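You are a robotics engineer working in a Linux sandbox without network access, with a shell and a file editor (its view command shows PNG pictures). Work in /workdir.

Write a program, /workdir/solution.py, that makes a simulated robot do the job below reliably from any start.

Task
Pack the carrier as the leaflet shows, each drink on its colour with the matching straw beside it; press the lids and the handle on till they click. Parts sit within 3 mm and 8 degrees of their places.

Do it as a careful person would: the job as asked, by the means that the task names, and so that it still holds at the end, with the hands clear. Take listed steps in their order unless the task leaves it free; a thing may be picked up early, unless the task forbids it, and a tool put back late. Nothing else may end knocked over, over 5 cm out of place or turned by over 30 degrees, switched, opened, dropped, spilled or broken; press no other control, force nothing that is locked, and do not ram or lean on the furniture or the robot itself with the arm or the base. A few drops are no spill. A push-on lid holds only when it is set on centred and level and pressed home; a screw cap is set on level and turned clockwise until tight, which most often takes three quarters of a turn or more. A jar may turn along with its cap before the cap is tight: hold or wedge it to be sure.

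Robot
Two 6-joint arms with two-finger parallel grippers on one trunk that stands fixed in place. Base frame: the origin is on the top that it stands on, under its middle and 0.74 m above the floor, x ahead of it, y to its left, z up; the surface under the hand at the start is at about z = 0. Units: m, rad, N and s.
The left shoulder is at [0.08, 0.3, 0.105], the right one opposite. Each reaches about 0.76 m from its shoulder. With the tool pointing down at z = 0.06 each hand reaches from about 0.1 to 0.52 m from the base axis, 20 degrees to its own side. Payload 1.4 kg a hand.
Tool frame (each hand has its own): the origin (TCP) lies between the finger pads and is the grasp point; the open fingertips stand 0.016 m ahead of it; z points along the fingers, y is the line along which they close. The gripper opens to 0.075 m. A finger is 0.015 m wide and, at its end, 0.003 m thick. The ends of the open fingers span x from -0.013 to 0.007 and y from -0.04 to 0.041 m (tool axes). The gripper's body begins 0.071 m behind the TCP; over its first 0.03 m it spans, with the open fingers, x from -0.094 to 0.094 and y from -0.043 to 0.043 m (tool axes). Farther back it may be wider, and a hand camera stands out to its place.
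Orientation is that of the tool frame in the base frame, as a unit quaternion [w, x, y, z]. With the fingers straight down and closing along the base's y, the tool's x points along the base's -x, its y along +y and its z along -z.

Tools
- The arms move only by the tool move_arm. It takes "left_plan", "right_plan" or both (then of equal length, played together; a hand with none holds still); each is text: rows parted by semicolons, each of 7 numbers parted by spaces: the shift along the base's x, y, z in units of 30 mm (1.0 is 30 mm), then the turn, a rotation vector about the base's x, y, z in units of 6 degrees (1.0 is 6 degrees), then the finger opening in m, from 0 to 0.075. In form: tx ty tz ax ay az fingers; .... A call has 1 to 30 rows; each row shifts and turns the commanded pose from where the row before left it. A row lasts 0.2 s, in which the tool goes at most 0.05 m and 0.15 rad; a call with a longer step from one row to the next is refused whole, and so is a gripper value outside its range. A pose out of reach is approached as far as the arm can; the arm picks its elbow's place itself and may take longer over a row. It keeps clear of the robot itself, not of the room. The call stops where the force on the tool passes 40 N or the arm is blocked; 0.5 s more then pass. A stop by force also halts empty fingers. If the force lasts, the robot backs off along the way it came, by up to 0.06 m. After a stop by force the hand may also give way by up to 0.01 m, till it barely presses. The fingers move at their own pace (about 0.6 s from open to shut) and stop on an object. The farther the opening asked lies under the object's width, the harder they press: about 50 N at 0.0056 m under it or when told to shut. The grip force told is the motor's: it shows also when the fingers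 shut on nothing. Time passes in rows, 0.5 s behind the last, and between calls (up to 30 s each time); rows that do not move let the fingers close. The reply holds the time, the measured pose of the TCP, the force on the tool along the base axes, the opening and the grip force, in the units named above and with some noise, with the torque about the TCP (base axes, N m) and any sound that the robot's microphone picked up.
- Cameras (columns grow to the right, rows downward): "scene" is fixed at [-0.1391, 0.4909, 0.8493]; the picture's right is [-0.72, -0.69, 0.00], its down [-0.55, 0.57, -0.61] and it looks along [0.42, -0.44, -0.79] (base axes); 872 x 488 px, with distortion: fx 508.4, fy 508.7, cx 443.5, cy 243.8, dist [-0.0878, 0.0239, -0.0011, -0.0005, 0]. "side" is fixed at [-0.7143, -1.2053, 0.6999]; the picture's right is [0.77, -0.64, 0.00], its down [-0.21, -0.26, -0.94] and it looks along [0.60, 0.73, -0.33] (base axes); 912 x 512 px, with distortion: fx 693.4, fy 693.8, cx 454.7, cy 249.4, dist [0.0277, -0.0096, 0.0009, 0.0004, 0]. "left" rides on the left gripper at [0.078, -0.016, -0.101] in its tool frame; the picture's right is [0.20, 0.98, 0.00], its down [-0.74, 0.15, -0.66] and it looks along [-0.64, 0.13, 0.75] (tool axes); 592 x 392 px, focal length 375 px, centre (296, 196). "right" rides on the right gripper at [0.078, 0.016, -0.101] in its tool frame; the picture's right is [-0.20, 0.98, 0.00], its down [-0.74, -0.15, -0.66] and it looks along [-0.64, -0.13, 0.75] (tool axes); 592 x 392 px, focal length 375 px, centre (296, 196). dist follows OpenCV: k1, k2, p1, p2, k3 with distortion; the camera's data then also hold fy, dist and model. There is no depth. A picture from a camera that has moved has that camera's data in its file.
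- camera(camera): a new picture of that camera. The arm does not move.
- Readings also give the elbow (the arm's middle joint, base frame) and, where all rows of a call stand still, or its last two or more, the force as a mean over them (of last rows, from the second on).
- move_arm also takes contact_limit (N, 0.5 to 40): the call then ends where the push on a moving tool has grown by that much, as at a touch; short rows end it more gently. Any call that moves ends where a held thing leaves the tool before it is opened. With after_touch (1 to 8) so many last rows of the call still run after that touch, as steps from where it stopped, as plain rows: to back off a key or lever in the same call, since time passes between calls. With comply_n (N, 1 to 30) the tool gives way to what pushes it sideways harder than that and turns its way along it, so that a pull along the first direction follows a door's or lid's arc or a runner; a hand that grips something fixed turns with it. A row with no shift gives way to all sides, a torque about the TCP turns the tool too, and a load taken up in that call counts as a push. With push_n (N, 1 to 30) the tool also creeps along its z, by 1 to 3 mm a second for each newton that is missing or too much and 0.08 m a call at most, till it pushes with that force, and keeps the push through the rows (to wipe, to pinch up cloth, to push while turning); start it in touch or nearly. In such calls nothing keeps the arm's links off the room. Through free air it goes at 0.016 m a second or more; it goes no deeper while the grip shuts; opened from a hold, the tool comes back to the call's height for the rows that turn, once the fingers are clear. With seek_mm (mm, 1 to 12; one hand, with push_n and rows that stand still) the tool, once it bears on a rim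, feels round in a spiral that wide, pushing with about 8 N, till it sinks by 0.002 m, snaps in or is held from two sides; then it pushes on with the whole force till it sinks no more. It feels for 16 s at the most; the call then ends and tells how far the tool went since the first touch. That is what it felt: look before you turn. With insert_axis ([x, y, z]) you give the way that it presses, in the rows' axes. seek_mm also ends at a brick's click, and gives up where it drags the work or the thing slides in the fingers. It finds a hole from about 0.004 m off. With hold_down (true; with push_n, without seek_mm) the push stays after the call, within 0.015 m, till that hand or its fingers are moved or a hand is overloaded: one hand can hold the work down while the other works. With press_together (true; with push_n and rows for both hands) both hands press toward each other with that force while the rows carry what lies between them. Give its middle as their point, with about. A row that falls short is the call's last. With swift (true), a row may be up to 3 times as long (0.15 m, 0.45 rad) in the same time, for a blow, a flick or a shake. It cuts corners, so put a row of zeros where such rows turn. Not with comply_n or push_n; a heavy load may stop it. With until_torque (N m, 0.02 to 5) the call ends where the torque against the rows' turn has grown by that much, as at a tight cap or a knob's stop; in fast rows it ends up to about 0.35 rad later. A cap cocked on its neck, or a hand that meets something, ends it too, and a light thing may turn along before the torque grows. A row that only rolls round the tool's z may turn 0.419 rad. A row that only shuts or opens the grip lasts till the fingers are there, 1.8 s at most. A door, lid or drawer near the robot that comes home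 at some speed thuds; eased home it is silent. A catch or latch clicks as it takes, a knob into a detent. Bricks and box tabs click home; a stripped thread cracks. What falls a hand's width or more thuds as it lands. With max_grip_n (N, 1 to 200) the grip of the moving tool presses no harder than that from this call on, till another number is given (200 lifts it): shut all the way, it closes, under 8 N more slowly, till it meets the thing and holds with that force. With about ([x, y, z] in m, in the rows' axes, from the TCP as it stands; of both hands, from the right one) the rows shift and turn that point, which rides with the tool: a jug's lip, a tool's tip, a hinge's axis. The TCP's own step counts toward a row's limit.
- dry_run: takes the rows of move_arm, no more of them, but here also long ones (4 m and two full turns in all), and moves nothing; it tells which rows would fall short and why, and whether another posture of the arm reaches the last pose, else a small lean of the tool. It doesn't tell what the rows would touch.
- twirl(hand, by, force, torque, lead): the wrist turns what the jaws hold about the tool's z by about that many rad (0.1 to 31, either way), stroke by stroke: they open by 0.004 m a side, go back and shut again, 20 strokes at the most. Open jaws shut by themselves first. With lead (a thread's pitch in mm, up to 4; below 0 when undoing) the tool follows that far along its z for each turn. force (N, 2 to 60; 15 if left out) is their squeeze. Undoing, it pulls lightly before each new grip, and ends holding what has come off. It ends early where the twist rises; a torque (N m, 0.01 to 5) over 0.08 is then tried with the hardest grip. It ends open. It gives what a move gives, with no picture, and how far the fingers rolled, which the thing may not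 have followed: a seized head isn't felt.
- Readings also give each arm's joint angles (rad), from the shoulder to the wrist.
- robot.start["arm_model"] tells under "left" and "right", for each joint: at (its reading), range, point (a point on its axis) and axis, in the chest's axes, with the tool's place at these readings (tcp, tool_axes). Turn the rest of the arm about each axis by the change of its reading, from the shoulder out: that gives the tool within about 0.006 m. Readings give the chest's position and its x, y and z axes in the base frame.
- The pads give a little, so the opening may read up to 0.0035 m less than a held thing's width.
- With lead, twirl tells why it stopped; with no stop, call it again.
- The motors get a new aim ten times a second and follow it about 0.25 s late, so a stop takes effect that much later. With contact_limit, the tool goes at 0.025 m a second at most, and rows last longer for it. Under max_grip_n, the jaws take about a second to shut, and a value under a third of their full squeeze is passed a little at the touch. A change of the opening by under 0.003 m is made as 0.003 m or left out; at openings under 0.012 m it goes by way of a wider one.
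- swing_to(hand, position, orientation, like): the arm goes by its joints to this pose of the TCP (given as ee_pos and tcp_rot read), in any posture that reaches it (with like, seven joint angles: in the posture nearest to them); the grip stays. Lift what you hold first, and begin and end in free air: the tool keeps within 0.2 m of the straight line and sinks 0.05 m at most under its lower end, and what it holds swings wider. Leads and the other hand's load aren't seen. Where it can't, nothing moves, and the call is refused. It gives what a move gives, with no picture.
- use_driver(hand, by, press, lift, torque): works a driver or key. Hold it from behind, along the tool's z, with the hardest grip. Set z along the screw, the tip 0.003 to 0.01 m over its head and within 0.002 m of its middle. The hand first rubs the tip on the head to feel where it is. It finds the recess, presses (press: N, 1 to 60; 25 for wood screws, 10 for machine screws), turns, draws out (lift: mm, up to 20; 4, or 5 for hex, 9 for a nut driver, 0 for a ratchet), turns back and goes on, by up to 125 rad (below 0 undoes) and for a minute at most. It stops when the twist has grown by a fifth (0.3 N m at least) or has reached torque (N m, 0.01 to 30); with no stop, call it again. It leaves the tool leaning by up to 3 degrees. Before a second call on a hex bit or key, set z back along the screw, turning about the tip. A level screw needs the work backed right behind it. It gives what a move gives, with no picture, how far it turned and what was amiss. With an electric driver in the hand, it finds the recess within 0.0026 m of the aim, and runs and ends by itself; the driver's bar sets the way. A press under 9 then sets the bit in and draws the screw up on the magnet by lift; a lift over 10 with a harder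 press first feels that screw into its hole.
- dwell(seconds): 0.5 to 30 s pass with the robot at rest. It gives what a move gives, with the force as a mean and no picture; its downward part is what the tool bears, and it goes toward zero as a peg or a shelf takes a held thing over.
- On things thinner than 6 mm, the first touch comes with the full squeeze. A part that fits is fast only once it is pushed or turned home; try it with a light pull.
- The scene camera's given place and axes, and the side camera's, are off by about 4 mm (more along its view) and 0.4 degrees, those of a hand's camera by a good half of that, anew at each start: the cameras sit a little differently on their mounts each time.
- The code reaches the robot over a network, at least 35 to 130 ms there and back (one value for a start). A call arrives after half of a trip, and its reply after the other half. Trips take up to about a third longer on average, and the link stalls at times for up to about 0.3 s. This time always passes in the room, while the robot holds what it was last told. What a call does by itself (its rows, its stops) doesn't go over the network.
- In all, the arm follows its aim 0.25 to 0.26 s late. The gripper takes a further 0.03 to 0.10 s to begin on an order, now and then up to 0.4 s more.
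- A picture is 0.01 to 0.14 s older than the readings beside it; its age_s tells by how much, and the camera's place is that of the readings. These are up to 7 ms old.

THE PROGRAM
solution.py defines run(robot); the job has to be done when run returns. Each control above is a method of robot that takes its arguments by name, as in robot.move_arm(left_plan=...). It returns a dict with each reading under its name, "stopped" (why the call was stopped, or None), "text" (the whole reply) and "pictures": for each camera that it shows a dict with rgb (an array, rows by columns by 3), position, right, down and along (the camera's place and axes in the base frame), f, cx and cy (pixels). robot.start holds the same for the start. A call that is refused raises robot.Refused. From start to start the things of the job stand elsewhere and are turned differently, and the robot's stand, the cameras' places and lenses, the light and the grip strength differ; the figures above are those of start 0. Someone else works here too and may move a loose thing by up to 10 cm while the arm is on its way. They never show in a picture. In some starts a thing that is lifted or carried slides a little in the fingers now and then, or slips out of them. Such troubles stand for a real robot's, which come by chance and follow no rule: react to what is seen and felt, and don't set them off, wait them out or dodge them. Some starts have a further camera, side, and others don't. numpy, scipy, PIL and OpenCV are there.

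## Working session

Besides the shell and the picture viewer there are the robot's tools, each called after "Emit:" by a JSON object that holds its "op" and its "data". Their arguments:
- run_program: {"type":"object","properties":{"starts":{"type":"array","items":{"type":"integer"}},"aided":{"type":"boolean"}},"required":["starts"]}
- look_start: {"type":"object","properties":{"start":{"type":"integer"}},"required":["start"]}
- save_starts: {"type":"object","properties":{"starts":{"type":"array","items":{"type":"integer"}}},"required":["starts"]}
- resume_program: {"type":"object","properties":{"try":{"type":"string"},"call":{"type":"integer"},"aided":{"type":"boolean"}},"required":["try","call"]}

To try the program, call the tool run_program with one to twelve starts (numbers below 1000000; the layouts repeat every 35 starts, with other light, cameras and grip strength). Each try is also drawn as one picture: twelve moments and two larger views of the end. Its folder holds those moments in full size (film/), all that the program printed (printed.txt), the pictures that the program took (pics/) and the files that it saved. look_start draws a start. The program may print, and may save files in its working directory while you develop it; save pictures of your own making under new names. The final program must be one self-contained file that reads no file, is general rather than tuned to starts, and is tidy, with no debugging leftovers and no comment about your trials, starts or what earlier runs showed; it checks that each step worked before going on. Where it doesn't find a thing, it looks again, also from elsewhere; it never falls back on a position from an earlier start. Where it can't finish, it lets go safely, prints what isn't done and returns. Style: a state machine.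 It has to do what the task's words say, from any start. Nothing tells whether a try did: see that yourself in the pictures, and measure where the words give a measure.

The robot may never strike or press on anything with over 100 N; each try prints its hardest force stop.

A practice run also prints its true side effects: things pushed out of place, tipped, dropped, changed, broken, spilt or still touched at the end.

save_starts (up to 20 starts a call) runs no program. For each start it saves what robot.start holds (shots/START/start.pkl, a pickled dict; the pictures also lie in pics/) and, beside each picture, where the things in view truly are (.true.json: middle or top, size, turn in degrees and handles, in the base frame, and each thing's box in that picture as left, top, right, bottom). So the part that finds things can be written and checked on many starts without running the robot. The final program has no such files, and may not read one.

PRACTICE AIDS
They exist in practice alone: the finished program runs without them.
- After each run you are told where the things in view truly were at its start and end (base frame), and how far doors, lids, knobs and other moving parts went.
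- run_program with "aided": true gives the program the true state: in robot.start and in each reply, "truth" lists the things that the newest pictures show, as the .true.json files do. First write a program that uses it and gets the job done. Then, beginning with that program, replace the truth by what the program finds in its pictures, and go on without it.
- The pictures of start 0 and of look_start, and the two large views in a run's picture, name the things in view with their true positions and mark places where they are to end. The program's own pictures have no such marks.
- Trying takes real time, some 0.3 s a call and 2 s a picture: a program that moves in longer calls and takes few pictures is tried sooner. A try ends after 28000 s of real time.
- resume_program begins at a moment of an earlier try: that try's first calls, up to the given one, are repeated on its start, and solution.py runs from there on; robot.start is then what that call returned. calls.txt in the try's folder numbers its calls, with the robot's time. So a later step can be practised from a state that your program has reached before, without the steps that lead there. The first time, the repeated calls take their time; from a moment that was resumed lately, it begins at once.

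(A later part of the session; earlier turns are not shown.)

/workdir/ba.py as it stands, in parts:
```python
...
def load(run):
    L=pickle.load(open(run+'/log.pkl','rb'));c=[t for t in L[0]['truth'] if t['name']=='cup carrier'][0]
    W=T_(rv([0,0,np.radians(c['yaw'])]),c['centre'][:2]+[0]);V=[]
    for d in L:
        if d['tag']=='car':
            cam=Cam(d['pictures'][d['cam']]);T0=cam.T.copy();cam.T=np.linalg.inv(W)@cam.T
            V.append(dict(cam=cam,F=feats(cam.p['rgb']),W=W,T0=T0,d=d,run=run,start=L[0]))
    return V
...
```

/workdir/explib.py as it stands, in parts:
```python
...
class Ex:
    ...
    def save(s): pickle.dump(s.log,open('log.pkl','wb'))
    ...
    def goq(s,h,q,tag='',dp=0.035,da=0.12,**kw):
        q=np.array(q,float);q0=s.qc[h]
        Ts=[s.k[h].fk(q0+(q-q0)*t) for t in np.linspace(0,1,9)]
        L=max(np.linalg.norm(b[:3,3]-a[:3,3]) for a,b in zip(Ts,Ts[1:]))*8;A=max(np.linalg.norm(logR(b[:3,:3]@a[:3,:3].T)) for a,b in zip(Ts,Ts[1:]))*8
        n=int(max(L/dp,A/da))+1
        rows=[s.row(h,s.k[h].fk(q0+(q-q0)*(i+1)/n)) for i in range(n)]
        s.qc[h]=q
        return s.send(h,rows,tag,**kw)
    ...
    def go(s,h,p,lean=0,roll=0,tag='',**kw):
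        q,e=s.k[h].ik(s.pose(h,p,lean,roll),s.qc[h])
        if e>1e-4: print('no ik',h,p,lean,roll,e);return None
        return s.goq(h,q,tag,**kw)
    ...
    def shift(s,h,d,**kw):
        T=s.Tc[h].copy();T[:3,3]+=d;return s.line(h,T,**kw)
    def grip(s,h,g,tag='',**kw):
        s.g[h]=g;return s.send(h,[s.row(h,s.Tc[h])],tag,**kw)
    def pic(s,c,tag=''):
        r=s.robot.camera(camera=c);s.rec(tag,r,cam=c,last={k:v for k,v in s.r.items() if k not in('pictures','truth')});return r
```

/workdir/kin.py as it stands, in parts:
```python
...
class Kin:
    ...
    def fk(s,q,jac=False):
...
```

```bash
cd /workdir
cat > reach.py <<'E'
import numpy as np,json
# batched analytic IK in right-arm sign convention
L1,L2a,L2b,L3,L4,OFF=.264,.245,.06,.074,.1663,.044
L2=np.hypot(L2a,L2b);PH=np.arctan2(L2b,L2a)
def ik(T,by):
    R=T[...,:3,:3];W=T[...,:3,3]-L4*R[...,2]-OFF*R[...,0]-[.06,by,.105]
    q1=np.arctan2(W[...,1],W[...,0]);r=np.hypot(W[...,0],W[...,1])-.02
    c,s=np.cos(q1),np.sin(q1);z=R[...,2];zr=z[...,0]*c+z[...,1]*s;zt=-z[...,0]*s+z[...,1]*c
    p=np.arctan2(-z[...,2],zr);q5=np.arcsin(np.clip(zt,-1,1))
    a=r-L3*np.cos(p);b=W[...,2]+L3*np.sin(p);D=np.hypot(a,b)
    ce=(D*D-L1**2-L2**2)/(2*L1*L2);e=np.arccos(np.clip(ce,-1,1))
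    up=np.arctan2(b,a)+np.arctan2(L2*np.sin(e),L1+L2*np.cos(e))
    q2=np.pi/2-up;q3=e+PH;q4=p-(q2+q3-np.pi/2)
    x0=np.stack([-np.sin(p)*c,-np.sin(p)*s,-np.cos(p)],-1);y0=np.cross(z,x0)
    q6=np.arctan2((R[...,0]*y0).sum(-1),(R[...,0]*x0).sum(-1))
    q=np.stack([q1,q2,q3,q4,q5,q6],-1)
    m=np.min([np.where(ce<1,e-.2,-1),q2+1.536,3.054-q3,1.536-abs(q4),1.536-abs(q5),2.059-abs(q6)],0)
    return q,m
def pose(p,az,lam):
    az,lam=np.broadcast_arrays(az,lam);T=np.zeros(az.shape+(4,4));c,s,cl,sl=np.cos(az),np.sin(az),np.cos(lam),np.sin(lam)
    T[...,:3,0]=np.stack([-cl*c,-cl*s,-sl],-1);T[...,:3,1]=np.stack([-s,c,0*s],-1);T[...,:3,2]=np.stack([sl*c,sl*s,-cl],-1);T[...,:3,3]=p;T[...,3,3]=1
    return T
if __name__=='__main__':
    import pickle
    from kin import *
    s=pickle.load(open('shots/2/start.pkl','rb'))
    for h,by in(('left',.3),('right',-.3)):
        k=Kin(s['arm_model'][h],np.array([0,0,.105]));q=np.array([.3,.4,1.2,.9,1.2,.5]);print(q,ik(k.fk(q),by)[0].round(4))
    lam=np.radians(np.arange(-10,91,5));AZ=np.radians(np.arange(0,360,10))
    def ok(p,zs,by,az):
        return np.all([ik(pose([p[0],p[1],z],np.array(az)[:,None],lam[None]),by)[1]>.09 for z in zs],0).any(0)
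    def rng(m): return '%d..%d'%(round(np.degrees(lam[m][0])),round(np.degrees(lam[m][-1]))) if m.any() else '-'
    def lo(m): return str(round(np.degrees(lam[m][0]))) if m.any() else '-'
    for n in list(range(14))+list(range(15,35))+[49]:
        th=json.load(open(f'shots/{n}/pics/000_scene.true.json'))['things'];g=lambda k:[t for t in th if k in t['name']]
        c=g('cup carrier')[0];a=np.radians(c['yaw']);C=lambda x,y:np.array(c['centre'][:2])+[x*np.cos(a)-y*np.sin(a),x*np.sin(a)+y*np.cos(a)]
        S=[(-1,1),(1,1),(-1,-1),(1,-1)];o='%2d y%4d yaw%5d '%(n,c['centre'][1]*1000,c['yaw'])
        o+='cup '+','.join(lo(ok(C(x*.06,y*.043),[.065,.1],.3,AZ)&ok(t['centre'],[.06,.1],.3,AZ)) for (x,y),t in zip(S,g('jelly')))
        t=g('pack')[0];ya=np.radians(t['yaw']);o+=' pack '+rng(ok(t['centre'],[.07,.1],.3,[ya+np.pi/2,ya-np.pi/2])&ok(C(0,0),[.075,.11],.3,[a+np.pi/2,a-np.pi/2]))
        o+=' lidR '+','.join(lo(ok(C(x*.06,y*.043),[.1,.13],-.3,AZ)) for x,y in S)+' lidLpick '+','.join(lo(ok(t['centre'],[.02,.05],.3,AZ)) for t in g('lid'))
        o+=' strR '+','.join(lo(ok(C(x*.11,y*.065),[.09,.135],-.3,AZ)&ok(t['centre'],[.085,.125],-.3,AZ)) for (x,y),t in zip(S,g('straw')))
        o+=' strL '+','.join(lo(ok(C(x*.11,y*.065),[.09,.135],.3,AZ)) for (x,y),t in zip(S,g('straw')))
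        t=g('handle')[0]
        o+=' hR '+rng(ok(t['centre'],[.135,.16],-.3,[0,np.pi])&ok(C(0,0),[.14,.17],-.3,[a+np.pi/2,a-np.pi/2]))+' hL '+rng(ok(t['centre'],[.135,.16],.3,[0,np.pi]))+' / '+rng(ok(C(0,0),[.14,.17],.3,[a+np.pi/2,a-np.pi/2]))
        print(o)
E
python3 reach.py
```

```text
[0.3 0.4 1.2 0.9 1.2 0.5] [-0.2999  0.3999  1.2     0.9002 -0.3708 -0.4999]
[0.3 0.4 1.2 0.9 1.2 0.5] [0.2998 0.4001 1.1996 0.9003 0.3709 0.4998]
 0 y  55 yaw  165 cup -10,-10,-10,-10 pack -5..80 lidR -10,-10,30,20 lidLpick 25,45,35,50 strR 15,-10,40,20 strL 25,-10,15,-10 hR 20..90 hL - / 25..80
 1 y  45 yaw  -87 cup -10,-10,-10,-10 pack 10..85 lidR 35,20,20,-10 lidLpick 25,45,35,50 strR 45,20,30,-10 strL -10,35,-10,15 hR 30..90 hL - / 20..90
 2 y  84 yaw  171 cup -10,-10,-10,-10 pack 0..80 lidR 20,-10,30,20 lidLpick 25,45,35,50 strR 20,-10,40,25 strL 20,-10,-10,-10 hR 25..90 hL - / -10..80
 3 y 246 yaw -165 cup -10,-10,-10,-10 pack 15..75 lidR 50,35,65,45 lidLpick -10,-10,-10,-10 strR 60,25,80,45 strL -10,-10,-10,-10 hR 65..90 hL 65..90 / -10..75
 4 y  83 yaw  -96 cup -10,-10,-10,-10 pack 5..85 lidR 35,15,30,-10 lidLpick -10,35,25,40 strR 50,-10,35,-10 strL -10,20,-10,-10 hR 40..85 hL - / 15..90
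 5 y 197 yaw -176 cup -10,-10,-10,-10 pack 10..75 lidR 40,25,55,40 lidLpick -10,-10,-10,-10 strR 45,25,65,40 strL -10,-10,-10,-10 hR 50..90 hL 65..90 / -10..70
 6 y -38 yaw  -93 cup -10,25,-10,-10 pack 10..85 lidR 15,-10,-10,-10 lidLpick 35,55,45,65 strR 25,-10,-10,-10 strL -10,40,-10,25 hR 15..90 hL - / 25..90
 7 y 224 yaw  -85 cup -10,-10,-10,-10 pack 15..70 lidR 60,40,50,25 lidLpick -10,-10,-10,-10 strR 75,35,55,20 strL -10,-10,-10,-10 hR 70..90 hL 65..90 / 5..85
 8 y  -1 yaw  -92 cup -10,20,-10,-10 pack 10..85 lidR 20,-10,-10,-10 lidLpick 25,45,35,50 strR 35,-10,20,-10 strL -10,35,-10,20 hR 20..90 hL - / 20..90
 9 y  69 yaw  -79 cup -10,-10,-10,-10 pack 5..85 lidR 35,20,20,-10 lidLpick -10,35,25,40 strR 45,20,25,-10 strL -10,25,-10,-10 hR 30..85 hL - / 15..90
10 y 224 yaw  -96 cup -10,-10,-10,-10 pack 10..70 lidR 60,35,50,30 lidLpick -10,-10,-10,-10 strR 75,30,65,20 strL -10,-10,-10,-10 hR 85..85 hL 65..90 / 5..85
11 y 181 yaw  167 cup -10,-10,-10,-10 pack 10..55 lidR 30,20,45,40 lidLpick -10,-10,-10,-10 strR 30,25,55,45 strL -10,-10,-10,-10 hR 40..90 hL 65..90 / -
12 y 199 yaw -176 cup -10,-10,-10,-10 pack 10..70 lidR 35,25,50,40 lidLpick -10,-10,-10,-10 strR 40,25,65,40 strL -10,-10,-10,-5 hR 45..90 hL 65..90 / -10..65
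13 y 226 yaw  -87 cup -10,-10,-10,-10 pack 10..80 lidR 65,45,55,35 lidLpick -10,-10,-10,-10 strR 80,40,65,20 strL -10,-10,-10,-10 hR 75..90 hL 65..90 / 10..90
15 y  55 yaw -174 cup -10,-10,-10,-10 pack 0..85 lidR 15,-10,30,-10 lidLpick 25,45,35,50 strR 25,-10,40,-10 strL 20,-10,-10,-10 hR 25..90 hL - / 15..90
16 y 208 yaw  -89 cup -10,-10,-10,-10 pack 5..75 lidR 55,35,50,25 lidLpick -10,-10,-10,-10 strR 70,30,55,20 strL -10,-10,-10,-10 hR 70..90 hL 65..90 / 10..85
17 y -77 yaw -105 cup 20,35,-10,20 pack 20..75 lidR 15,-10,-10,-10 lidLpick 45,70,55,85 strR 25,-10,-10,-10 strL 25,45,-10,30 hR 20..90 hL - / 30..90
18 y 221 yaw   76 cup -10,-10,-10,-10 pack 15..70 lidR 30,55,35,60 lidLpick -10,-10,-10,-10 strR 20,65,30,75 strL -10,-10,-10,-10 hR - hL 65..90 / 10..85
19 y  80 yaw  176 cup -10,-10,-10,-10 pack 5..85 lidR 20,-10,35,20 lidLpick -10,35,25,40 strR 25,-10,45,20 strL 25,-10,-10,-10 hR 30..85 hL - / -10..85
20 y 191 yaw   -6 cup -10,-10,-10,-10 pack 5..60 lidR 40,50,25,35 lidLpick -10,-10,-10,-10 strR 45,60,15,35 strL -10,-10,-10,-10 hR 45..90 hL 65..90 / 20..40
21 y 205 yaw  -90 cup -10,-10,-10,-10 pack 15..75 lidR 55,35,50,25 lidLpick -10,-10,-10,-10 strR 70,30,55,20 strL -10,-10,-10,-10 hR 75..90 hL 65..90 / 10..85
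22 y 202 yaw  -89 cup -10,-10,-10,-10 pack 10..80 lidR 60,40,50,25 lidLpick -10,-10,-10,-10 strR 75,35,55,20 strL -10,-10,-10,-10 hR 70..90 hL 65..90 / 10..90
23 y 212 yaw  102 cup -10,-10,-10,-10 pack 10..80 lidR 30,50,40,60 lidLpick -10,-10,-10,-10 strR 20,55,40,75 strL -10,-10,-10,-10 hR 65..90 hL 65..90 / 10..90
24 y 185 yaw  -10 cup -10,-10,-10,-10 pack 10..60 lidR 40,50,20,30 lidLpick -10,-10,-10,-10 strR 45,55,15,35 strL -10,-10,-10,-10 hR 40..90 hL 65..90 / -
25 y  67 yaw   16 cup -10,-10,-10,-10 pack 5..85 lidR -10,30,-10,20 lidLpick 25,45,35,50 strR -10,40,-10,25 strL -10,-10,-10,15 hR 25..90 hL - / 10..90
26 y  23 yaw   94 cup -10,-10,-10,-10 pack 5..85 lidR -10,-10,-10,25 lidLpick 25,45,35,50 strR -10,20,-10,35 strL -10,-10,30,-10 hR 20..90 hL - / 20..90
27 y  12 yaw  -82 cup -10,20,-10,-10 pack 10..85 lidR 25,-10,-10,-10 lidLpick 35,55,45,65 strR 35,-10,20,-10 strL -10,35,-10,20 hR 20..90 hL - / 25..90
28 y 219 yaw -101 cup -10,-10,-10,-10 pack 10..75 lidR 60,35,55,30 lidLpick -10,-10,-10,-10 strR 75,30,65,20 strL -10,-10,-10,-10 hR - hL 65..90 / 10..85
29 y  47 yaw   39 cup -10,-10,-10,-10 pack 0..85 lidR -10,25,-10,20 lidLpick 25,45,35,50 strR -10,35,-10,30 strL -10,-10,-10,15 hR - hL - / 10..90
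30 y  -5 yaw  -20 cup -10,-10,-10,-10 pack 0..80 lidR -10,15,-10,-10 lidLpick 25,45,35,50 strR -10,25,-10,-10 strL -10,20,-10,30 hR 15..90 hL - / 25..80
31 y 198 yaw  178 cup -10,-10,-10,-10 pack 10..65 lidR 35,25,50,40 lidLpick -10,-10,-10,-10 strR 40,25,60,40 strL -10,-10,-10,-10 hR 45..90 hL 65..90 / -10..50
32 y 233 yaw   -7 cup -10,-10,-10,-10 pack 10..50 lidR 50,55,30,40 lidLpick -10,-10,-10,-10 strR 50,65,25,40 strL -5,-10,-10,-10 hR 50..90 hL 65..90 / -
33 y  51 yaw  171 cup -10,-10,-10,-10 pack 0..85 lidR -10,-10,25,-10 lidLpick 25,45,35,50 strR 15,-10,35,15 strL 20,-10,-10,-10 hR 20..90 hL - / 15..90
34 y 194 yaw  175 cup -10,-10,-10,-10 pack 10..60 lidR 35,20,50,40 lidLpick -10,-10,-10,-10 strR 35,25,60,40 strL -10,-10,-10,-5 hR 40..90 hL 65..90 / 15..45
49 y -16 yaw   72 cup -10,-10,20,-10 pack 10..85 lidR -10,-10,-10,20 lidLpick 35,55,45,65 strR -10,25,-10,35 strL 15,-10,35,15 hR 25..85 hL - / 20..90
```

```bash
cd /workdir
cat > e3.py <<'E'
def run(robot):
    x=Ex(robot);rng=np.random.default_rng(1)
    th=robot.start['truth'];c=np.array([t for t in th if t['name']=='cup carrier'][0]['centre'])
    PR=np.array([[0,0,.016],[0,.04,.016],[0,-.04,.016],[.095,0,-.09],[-.094,.05,-.07],[-.094,-.05,-.07],[.01,.06,-.06],[.01,-.06,-.06],[-.044,0,-.2],[-.11,0,-.17]])
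    def safe(h,q):
        T,J,P=x.k[h].fk(q,True);p=np.vstack([PR@T[:3,:3].T+T[:3,3],P[3:]-[0,0,.04]])
        zmin=np.where((p[:,1]<c[1]-.15),.19,np.where(p[:,1]>c[1]+.1,.125,.085))
        return (p[:,2]>zmin).all() and (p[:,0]<.5).all() and (p[:,0]>.12).all() and abs(p[:,1]).max()<.6
    def pathok(h,a,b): return all(safe(h,a+(b-a)*t) for t in np.linspace(0,1,15))
    x.shift('right',[-.03,0,.02]);x.go('right',[.36,-.3,.24],25,0);x.go('left',[.36,.3,.24],25,0)
    park={'left':np.array([-.7,0,1.2,.9,1.57,0]),'right':np.array([-.7,0,1.2,.9,1.57,0])}
    for h in park: x.goq(h,park[h])
    for h,sg in(('left',1),('right',-1)):
        Q=[];k=x.k[h];cp=np.array([.078,-.016*sg,-.101]);al=np.array([-.643,.133*sg,.754]);dn=np.array([-.739,.153*sg,-.656])
        while len(Q)<(36 if h=='left' else 20):
            q=np.array([rng.uniform(.1,1.2),rng.uniform(-.7,1.1),rng.uniform(.4,2.3),rng.uniform(.2,1.45),1.57+rng.uniform(-.8,.8),rng.uniform(-1.9,1.9)])
            T=k.fk(q);d=c-T[:3,:3]@cp-T[:3,3];D=np.linalg.norm(d);d=d/D
            if .14<D<.33 and d[2]<-.55 and d@T[:3,:3]@(al*.99-.15*dn)>.96 and safe(h,q): Q.append(q)
        mid=np.array([.6,0,1.2,1.0,1.57,0]);x.goq(h,mid)
        while Q:
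            Q.sort(key=lambda q:np.abs((q-x.qc[h])*[1,1,1,1,1,.5]).max());q=Q.pop(min(len(Q)-1,rng.integers(3)))
            if not pathok(h,x.qc[h],q):
                if not(pathok(h,x.qc[h],mid) and pathok(h,mid,q)):continue
                x.goq(h,mid)
            x.goq(h,q);x.grip(h,.075);x.pic(h,'car')
        x.goq(h,mid);x.goq(h,park[h])
    x.pic('scene','scene');x.save()
E
cat kin.py explib.py e3.py > solution.py
```

```text
(no output)
```

Emit:
{"op": "run_program", "data": {"starts": [2,37,8,25], "aided": true}}

```text
start 2: the program ran to its end; ended at 212 s after 184 calls; force stops 0; side effects: none; picture: runs/007_start2/film.png
truly, at the start (base frame, m): cup carrier middle [0.342, 0.084, 0.022], turned 171.0 degrees; jelly drink middle [0.245, 0.293, 0.046], turned -85.0 degrees; wide straw middle [0.47, -0.285, 0.078], turned -90.0 degrees; jelly drink middle [0.321, 0.415, 0.046], turned -85.0 degrees; wide straw middle [0.47, -0.195, 0.078], turned -90.0 degrees; jelly drink middle [0.33, 0.3, 0.046], turned -85.0 degrees; wide straw middle [0.47, -0.33, 0.078], turned -90.0 degrees; jelly drink middle [0.236, 0.408, 0.046], turned -85.0 degrees; wide straw middle [0.47, -0.24, 0.078], turned -90.0 degrees; tall ice pack middle [0.416, 0.422, 0.038], turned -85.0 degrees; syrup bottle middle [0.425, 0.308, 0.039], turned -85.0 degrees; drink lid middle [0.265, -0.207, 0.014], turned -90.0 degrees; drink lid middle [0.265, -0.295, 0.014], turned -90.0 degrees; drink lid middle [0.36, -0.207, 0.014], turned -90.0 degrees; drink lid middle [0.36, -0.295, 0.014], turned -90.0 degrees; carrier handle middle [0.38, -0.38, 0.074], turned -90.0 degrees
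truly, at the end (base frame, m): cup carrier middle [0.342, 0.084, 0.022], turned 171.0 degrees; jelly drink middle [0.245, 0.293, 0.046], turned -85.0 degrees; wide straw middle [0.47, -0.285, 0.078], turned -90.0 degrees; jelly drink middle [0.321, 0.415, 0.046], turned -85.0 degrees; wide straw middle [0.47, -0.195, 0.078], turned -90.0 degrees; jelly drink middle [0.33, 0.3, 0.046], turned -85.0 degrees; wide straw middle [0.47, -0.33, 0.078], turned -90.0 degrees; jelly drink middle [0.236, 0.408, 0.046], turned -85.0 degrees; wide straw middle [0.47, -0.24, 0.078], turned -90.0 degrees; tall ice pack middle [0.416, 0.422, 0.038], turned -85.0 degrees; syrup bottle middle [0.425, 0.308, 0.039], turned -85.0 degrees; drink lid middle [0.265, -0.207, 0.014], turned -90.0 degrees; drink lid middle [0.265, -0.295, 0.014], turned -90.0 degrees; drink lid middle [0.36, -0.207, 0.014], turned -90.0 degrees; drink lid middle [0.36, -0.295, 0.014], turned -90.0 degrees; carrier handle middle [0.38, -0.38, 0.074], turned -90.0 degrees

start 37: the program ran to its end; ended at 213 s after 184 calls; force stops 0; side effects: none; picture: runs/007_start37/film.png
truly, at the start (base frame, m): cup carrier middle [0.342, 0.084, 0.022], turned 171.0 degrees; jelly drink middle [0.245, 0.293, 0.046], turned -85.0 degrees; wide straw middle [0.47, -0.285, 0.078], turned -90.0 degrees; jelly drink middle [0.321, 0.415, 0.046], turned -85.0 degrees; wide straw middle [0.47, -0.195, 0.078], turned -90.0 degrees; jelly drink middle [0.33, 0.3, 0.046], turned -85.0 degrees; wide straw middle [0.47, -0.33, 0.078], turned -90.0 degrees; jelly drink middle [0.236, 0.408, 0.046], turned -85.0 degrees; wide straw middle [0.47, -0.24, 0.078], turned -90.0 degrees; tall ice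 pack middle [0.416, 0.422, 0.038], turned -85.0 degrees; syrup bottle middle [0.425, 0.308, 0.039], turned -85.0 degrees; drink lid middle [0.265, -0.207, 0.014], turned -90.0 degrees; drink lid middle [0.265, -0.295, 0.014], turned -90.0 degrees; drink lid middle [0.36, -0.207, 0.014], turned -90.0 degrees; drink lid middle [0.36, -0.295, 0.014], turned -90.0 degrees; carrier handle middle [0.38, -0.38, 0.074], turned -90.0 degrees
truly, at the end (base frame, m): cup carrier middle [0.342, 0.084, 0.022], turned 171.0 degrees; jelly drink middle [0.245, 0.293, 0.046], turned -85.0 degrees; wide straw middle [0.47, -0.285, 0.078], turned -90.0 degrees; jelly drink middle [0.321, 0.415, 0.046], turned -85.0 degrees; wide straw middle [0.47, -0.195, 0.078], turned -90.0 degrees; jelly drink middle [0.33, 0.3, 0.046], turned -85.0 degrees; wide straw middle [0.47, -0.33, 0.078], turned -90.0 degrees; jelly drink middle [0.236, 0.408, 0.046], turned -85.0 degrees; wide straw middle [0.47, -0.24, 0.078], turned -90.0 degrees; tall ice pack middle [0.416, 0.422, 0.038], turned -85.0 degrees; syrup bottle middle [0.425, 0.308, 0.039], turned -85.0 degrees; drink lid middle [0.265, -0.207, 0.014], turned -90.0 degrees; drink lid middle [0.265, -0.295, 0.014], turned -90.0 degrees; drink lid middle [0.36, -0.207, 0.014], turned -90.0 degrees; drink lid middle [0.36, -0.295, 0.014], turned -90.0 degrees; carrier handle middle [0.38, -0.38, 0.074], turned -90.0 degrees

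start 8: the program ran to its end; ended at 207 s after 185 calls; force stops 0; side effects: none; picture: runs/007_start8/film.png
truly, at the start (base frame, m): cup carrier middle [0.356, -0.001, 0.022], turned -92.0 degrees; jelly drink middle [0.251, 0.27, 0.046], turned -93.0 degrees; wide straw middle [0.47, -0.285, 0.078], turned -90.0 degrees; jelly drink middle [0.341, 0.381, 0.046], turned -93.0 degrees; wide straw middle [0.47, -0.195, 0.078], turned -90.0 degrees; jelly drink middle [0.336, 0.266, 0.046], turned -93.0 degrees; wide straw middle [0.47, -0.33, 0.078], turned -90.0 degrees; jelly drink middle [0.257, 0.385, 0.046], turned -93.0 degrees; wide straw middle [0.47, -0.24, 0.078], turned -90.0 degrees; tall ice pack middle [0.436, 0.376, 0.038], turned -93.0 degrees; syrup bottle middle [0.431, 0.261, 0.039], turned -93.0 degrees; drink lid middle [0.265, -0.207, 0.014], turned -90.0 degrees; drink lid middle [0.265, -0.295, 0.014], turned -90.0 degrees; drink lid middle [0.36, -0.207, 0.014], turned -90.0 degrees; drink lid middle [0.36, -0.295, 0.014], turned -90.0 degrees; carrier handle middle [0.38, -0.38, 0.074], turned -90.0 degrees
truly, at the end (base frame, m): cup carrier middle [0.356, -0.001, 0.022], turned -92.0 degrees; jelly drink middle [0.251, 0.27, 0.046], turned -93.0 degrees; wide straw middle [0.47, -0.285, 0.078], turned -90.0 degrees; jelly drink middle [0.341, 0.381, 0.046], turned -93.0 degrees; wide straw middle [0.47, -0.195, 0.078], turned -90.0 degrees; jelly drink middle [0.336, 0.266, 0.046], turned -93.0 degrees; wide straw middle [0.47, -0.33, 0.078], turned -90.0 degrees; jelly drink middle [0.257, 0.385, 0.046], turned -93.0 degrees; wide straw middle [0.47, -0.24, 0.078], turned -90.0 degrees; tall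 ice pack middle [0.436, 0.376, 0.038], turned -93.0 degrees; syrup bottle middle [0.431, 0.261, 0.039], turned -93.0 degrees; drink lid middle [0.265, -0.207, 0.014], turned -90.0 degrees; drink lid middle [0.265, -0.295, 0.014], turned -90.0 degrees; drink lid middle [0.36, -0.207, 0.014], turned -90.0 degrees; drink lid middle [0.36, -0.295, 0.014], turned -90.0 degrees; carrier handle middle [0.38, -0.38, 0.074], turned -90.0 degrees

start 25: the program ran to its end; ended at 239 s after 187 calls; force stops 0; side effects: none; picture: runs/007_start25/film.png
truly, at the start (base frame, m): cup carrier middle [0.315, 0.067, 0.022], turned 16.0 degrees; jelly drink middle [0.262, 0.302, 0.046], turned -89.0 degrees; wide straw middle [0.47, -0.285, 0.078], turned -90.0 degrees; jelly drink middle [0.345, 0.419, 0.046], turned -89.0 degrees; wide straw middle [0.47, -0.195, 0.078], turned -90.0 degrees; jelly drink middle [0.347, 0.304, 0.046], turned -89.0 degrees; wide straw middle [0.47, -0.33, 0.078], turned -90.0 degrees; jelly drink middle [0.26, 0.417, 0.046], turned -89.0 degrees; wide straw middle [0.47, -0.24, 0.078], turned -90.0 degrees; tall ice pack middle [0.44, 0.421, 0.038], turned -89.0 degrees; syrup bottle middle [0.442, 0.306, 0.039], turned -89.0 degrees; drink lid middle [0.265, -0.207, 0.014], turned -90.0 degrees; drink lid middle [0.265, -0.295, 0.014], turned -90.0 degrees; drink lid middle [0.36, -0.207, 0.014], turned -90.0 degrees; drink lid middle [0.36, -0.295, 0.014], turned -90.0 degrees; carrier handle middle [0.38, -0.38, 0.074], turned -90.0 degrees
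truly, at the end (base frame, m): cup carrier middle [0.315, 0.067, 0.022], turned 16.0 degrees; jelly drink middle [0.262, 0.302, 0.046], turned -89.0 degrees; wide straw middle [0.47, -0.285, 0.078], turned -90.0 degrees; jelly drink middle [0.345, 0.419, 0.046], turned -89.0 degrees; wide straw middle [0.47, -0.195, 0.078], turned -90.0 degrees; jelly drink middle [0.347, 0.304, 0.046], turned -89.0 degrees; wide straw middle [0.47, -0.33, 0.078], turned -90.0 degrees; jelly drink middle [0.26, 0.417, 0.046], turned -89.0 degrees; wide straw middle [0.47, -0.24, 0.078], turned -90.0 degrees; tall ice pack middle [0.44, 0.421, 0.038], turned -89.0 degrees; syrup bottle middle [0.442, 0.306, 0.039], turned -89.0 degrees; drink lid middle [0.265, -0.207, 0.014], turned -90.0 degrees; drink lid middle [0.265, -0.295, 0.014], turned -90.0 degrees; drink lid middle [0.36, -0.207, 0.014], turned -90.0 degrees; drink lid middle [0.36, -0.295, 0.014], turned -90.0 degrees; carrier handle middle [0.38, -0.38, 0.074], turned -90.0 degrees
```

```bash
cd /workdir && ls -la && ls runs
```

```text
total 398564
drwxr-xr-x  7 agent agent      4096 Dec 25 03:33 .
drwxr-xr-x 22 root  root       4096 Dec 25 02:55 ..
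-rw-r--r--  1 agent agent       510 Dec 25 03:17 an1.py
-rw-r--r--  1 agent agent       825 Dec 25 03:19 an2.py
-rw-r--r--  1 agent agent      1828 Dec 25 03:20 an3.py
-rw-r--r--  1 agent agent       604 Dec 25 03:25 an4.py
-rw-r--r--  1 agent agent 204006001 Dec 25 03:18 ba.pkl
-rw-r--r--  1 agent agent      6724 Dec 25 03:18 ba.py
-rw-r--r--  1 agent agent 204006197 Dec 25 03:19 ba2.pkl
-rw-r--r--  1 agent agent      1457 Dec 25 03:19 ba2.py
-rw-r--r--  1 agent agent      1000 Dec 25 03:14 e1.py
-rw-r--r--  1 agent agent      1339 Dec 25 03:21 e2.py
-rw-r--r--  1 agent agent      1920 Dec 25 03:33 e3.py
-rw-r--r--  1 agent agent      3257 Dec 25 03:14 explib.py
-rw-r--r--  1 agent agent      1406 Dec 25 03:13 kin.py
-rw-r--r--  1 agent agent       868 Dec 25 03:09 mont.py
drwxr-xr-x  2 agent agent      4096 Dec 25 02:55 pics
-rw-r--r--  1 agent agent      3373 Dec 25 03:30 reach.py
drwxr-xr-x 12 agent agent      4096 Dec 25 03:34 runs
drwxr-xr-x 37 agent agent      4096 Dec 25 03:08 shots
-rw-r--r--  1 agent agent      6583 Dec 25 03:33 solution.py
drwxr-xr-x  3 agent agent      4096 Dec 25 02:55 start0
-rw-r--r--  1 agent agent       466 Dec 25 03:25 tags.py
drwxr-xr-x  2 agent agent      4096 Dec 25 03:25 view
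-rw-r--r--  1 agent agent      1055 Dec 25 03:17 vis0.py
003_start2
004_start2
005_start2
005_start37
005_start5
006_start2
007_start2
007_start25
007_start37
007_start8
```

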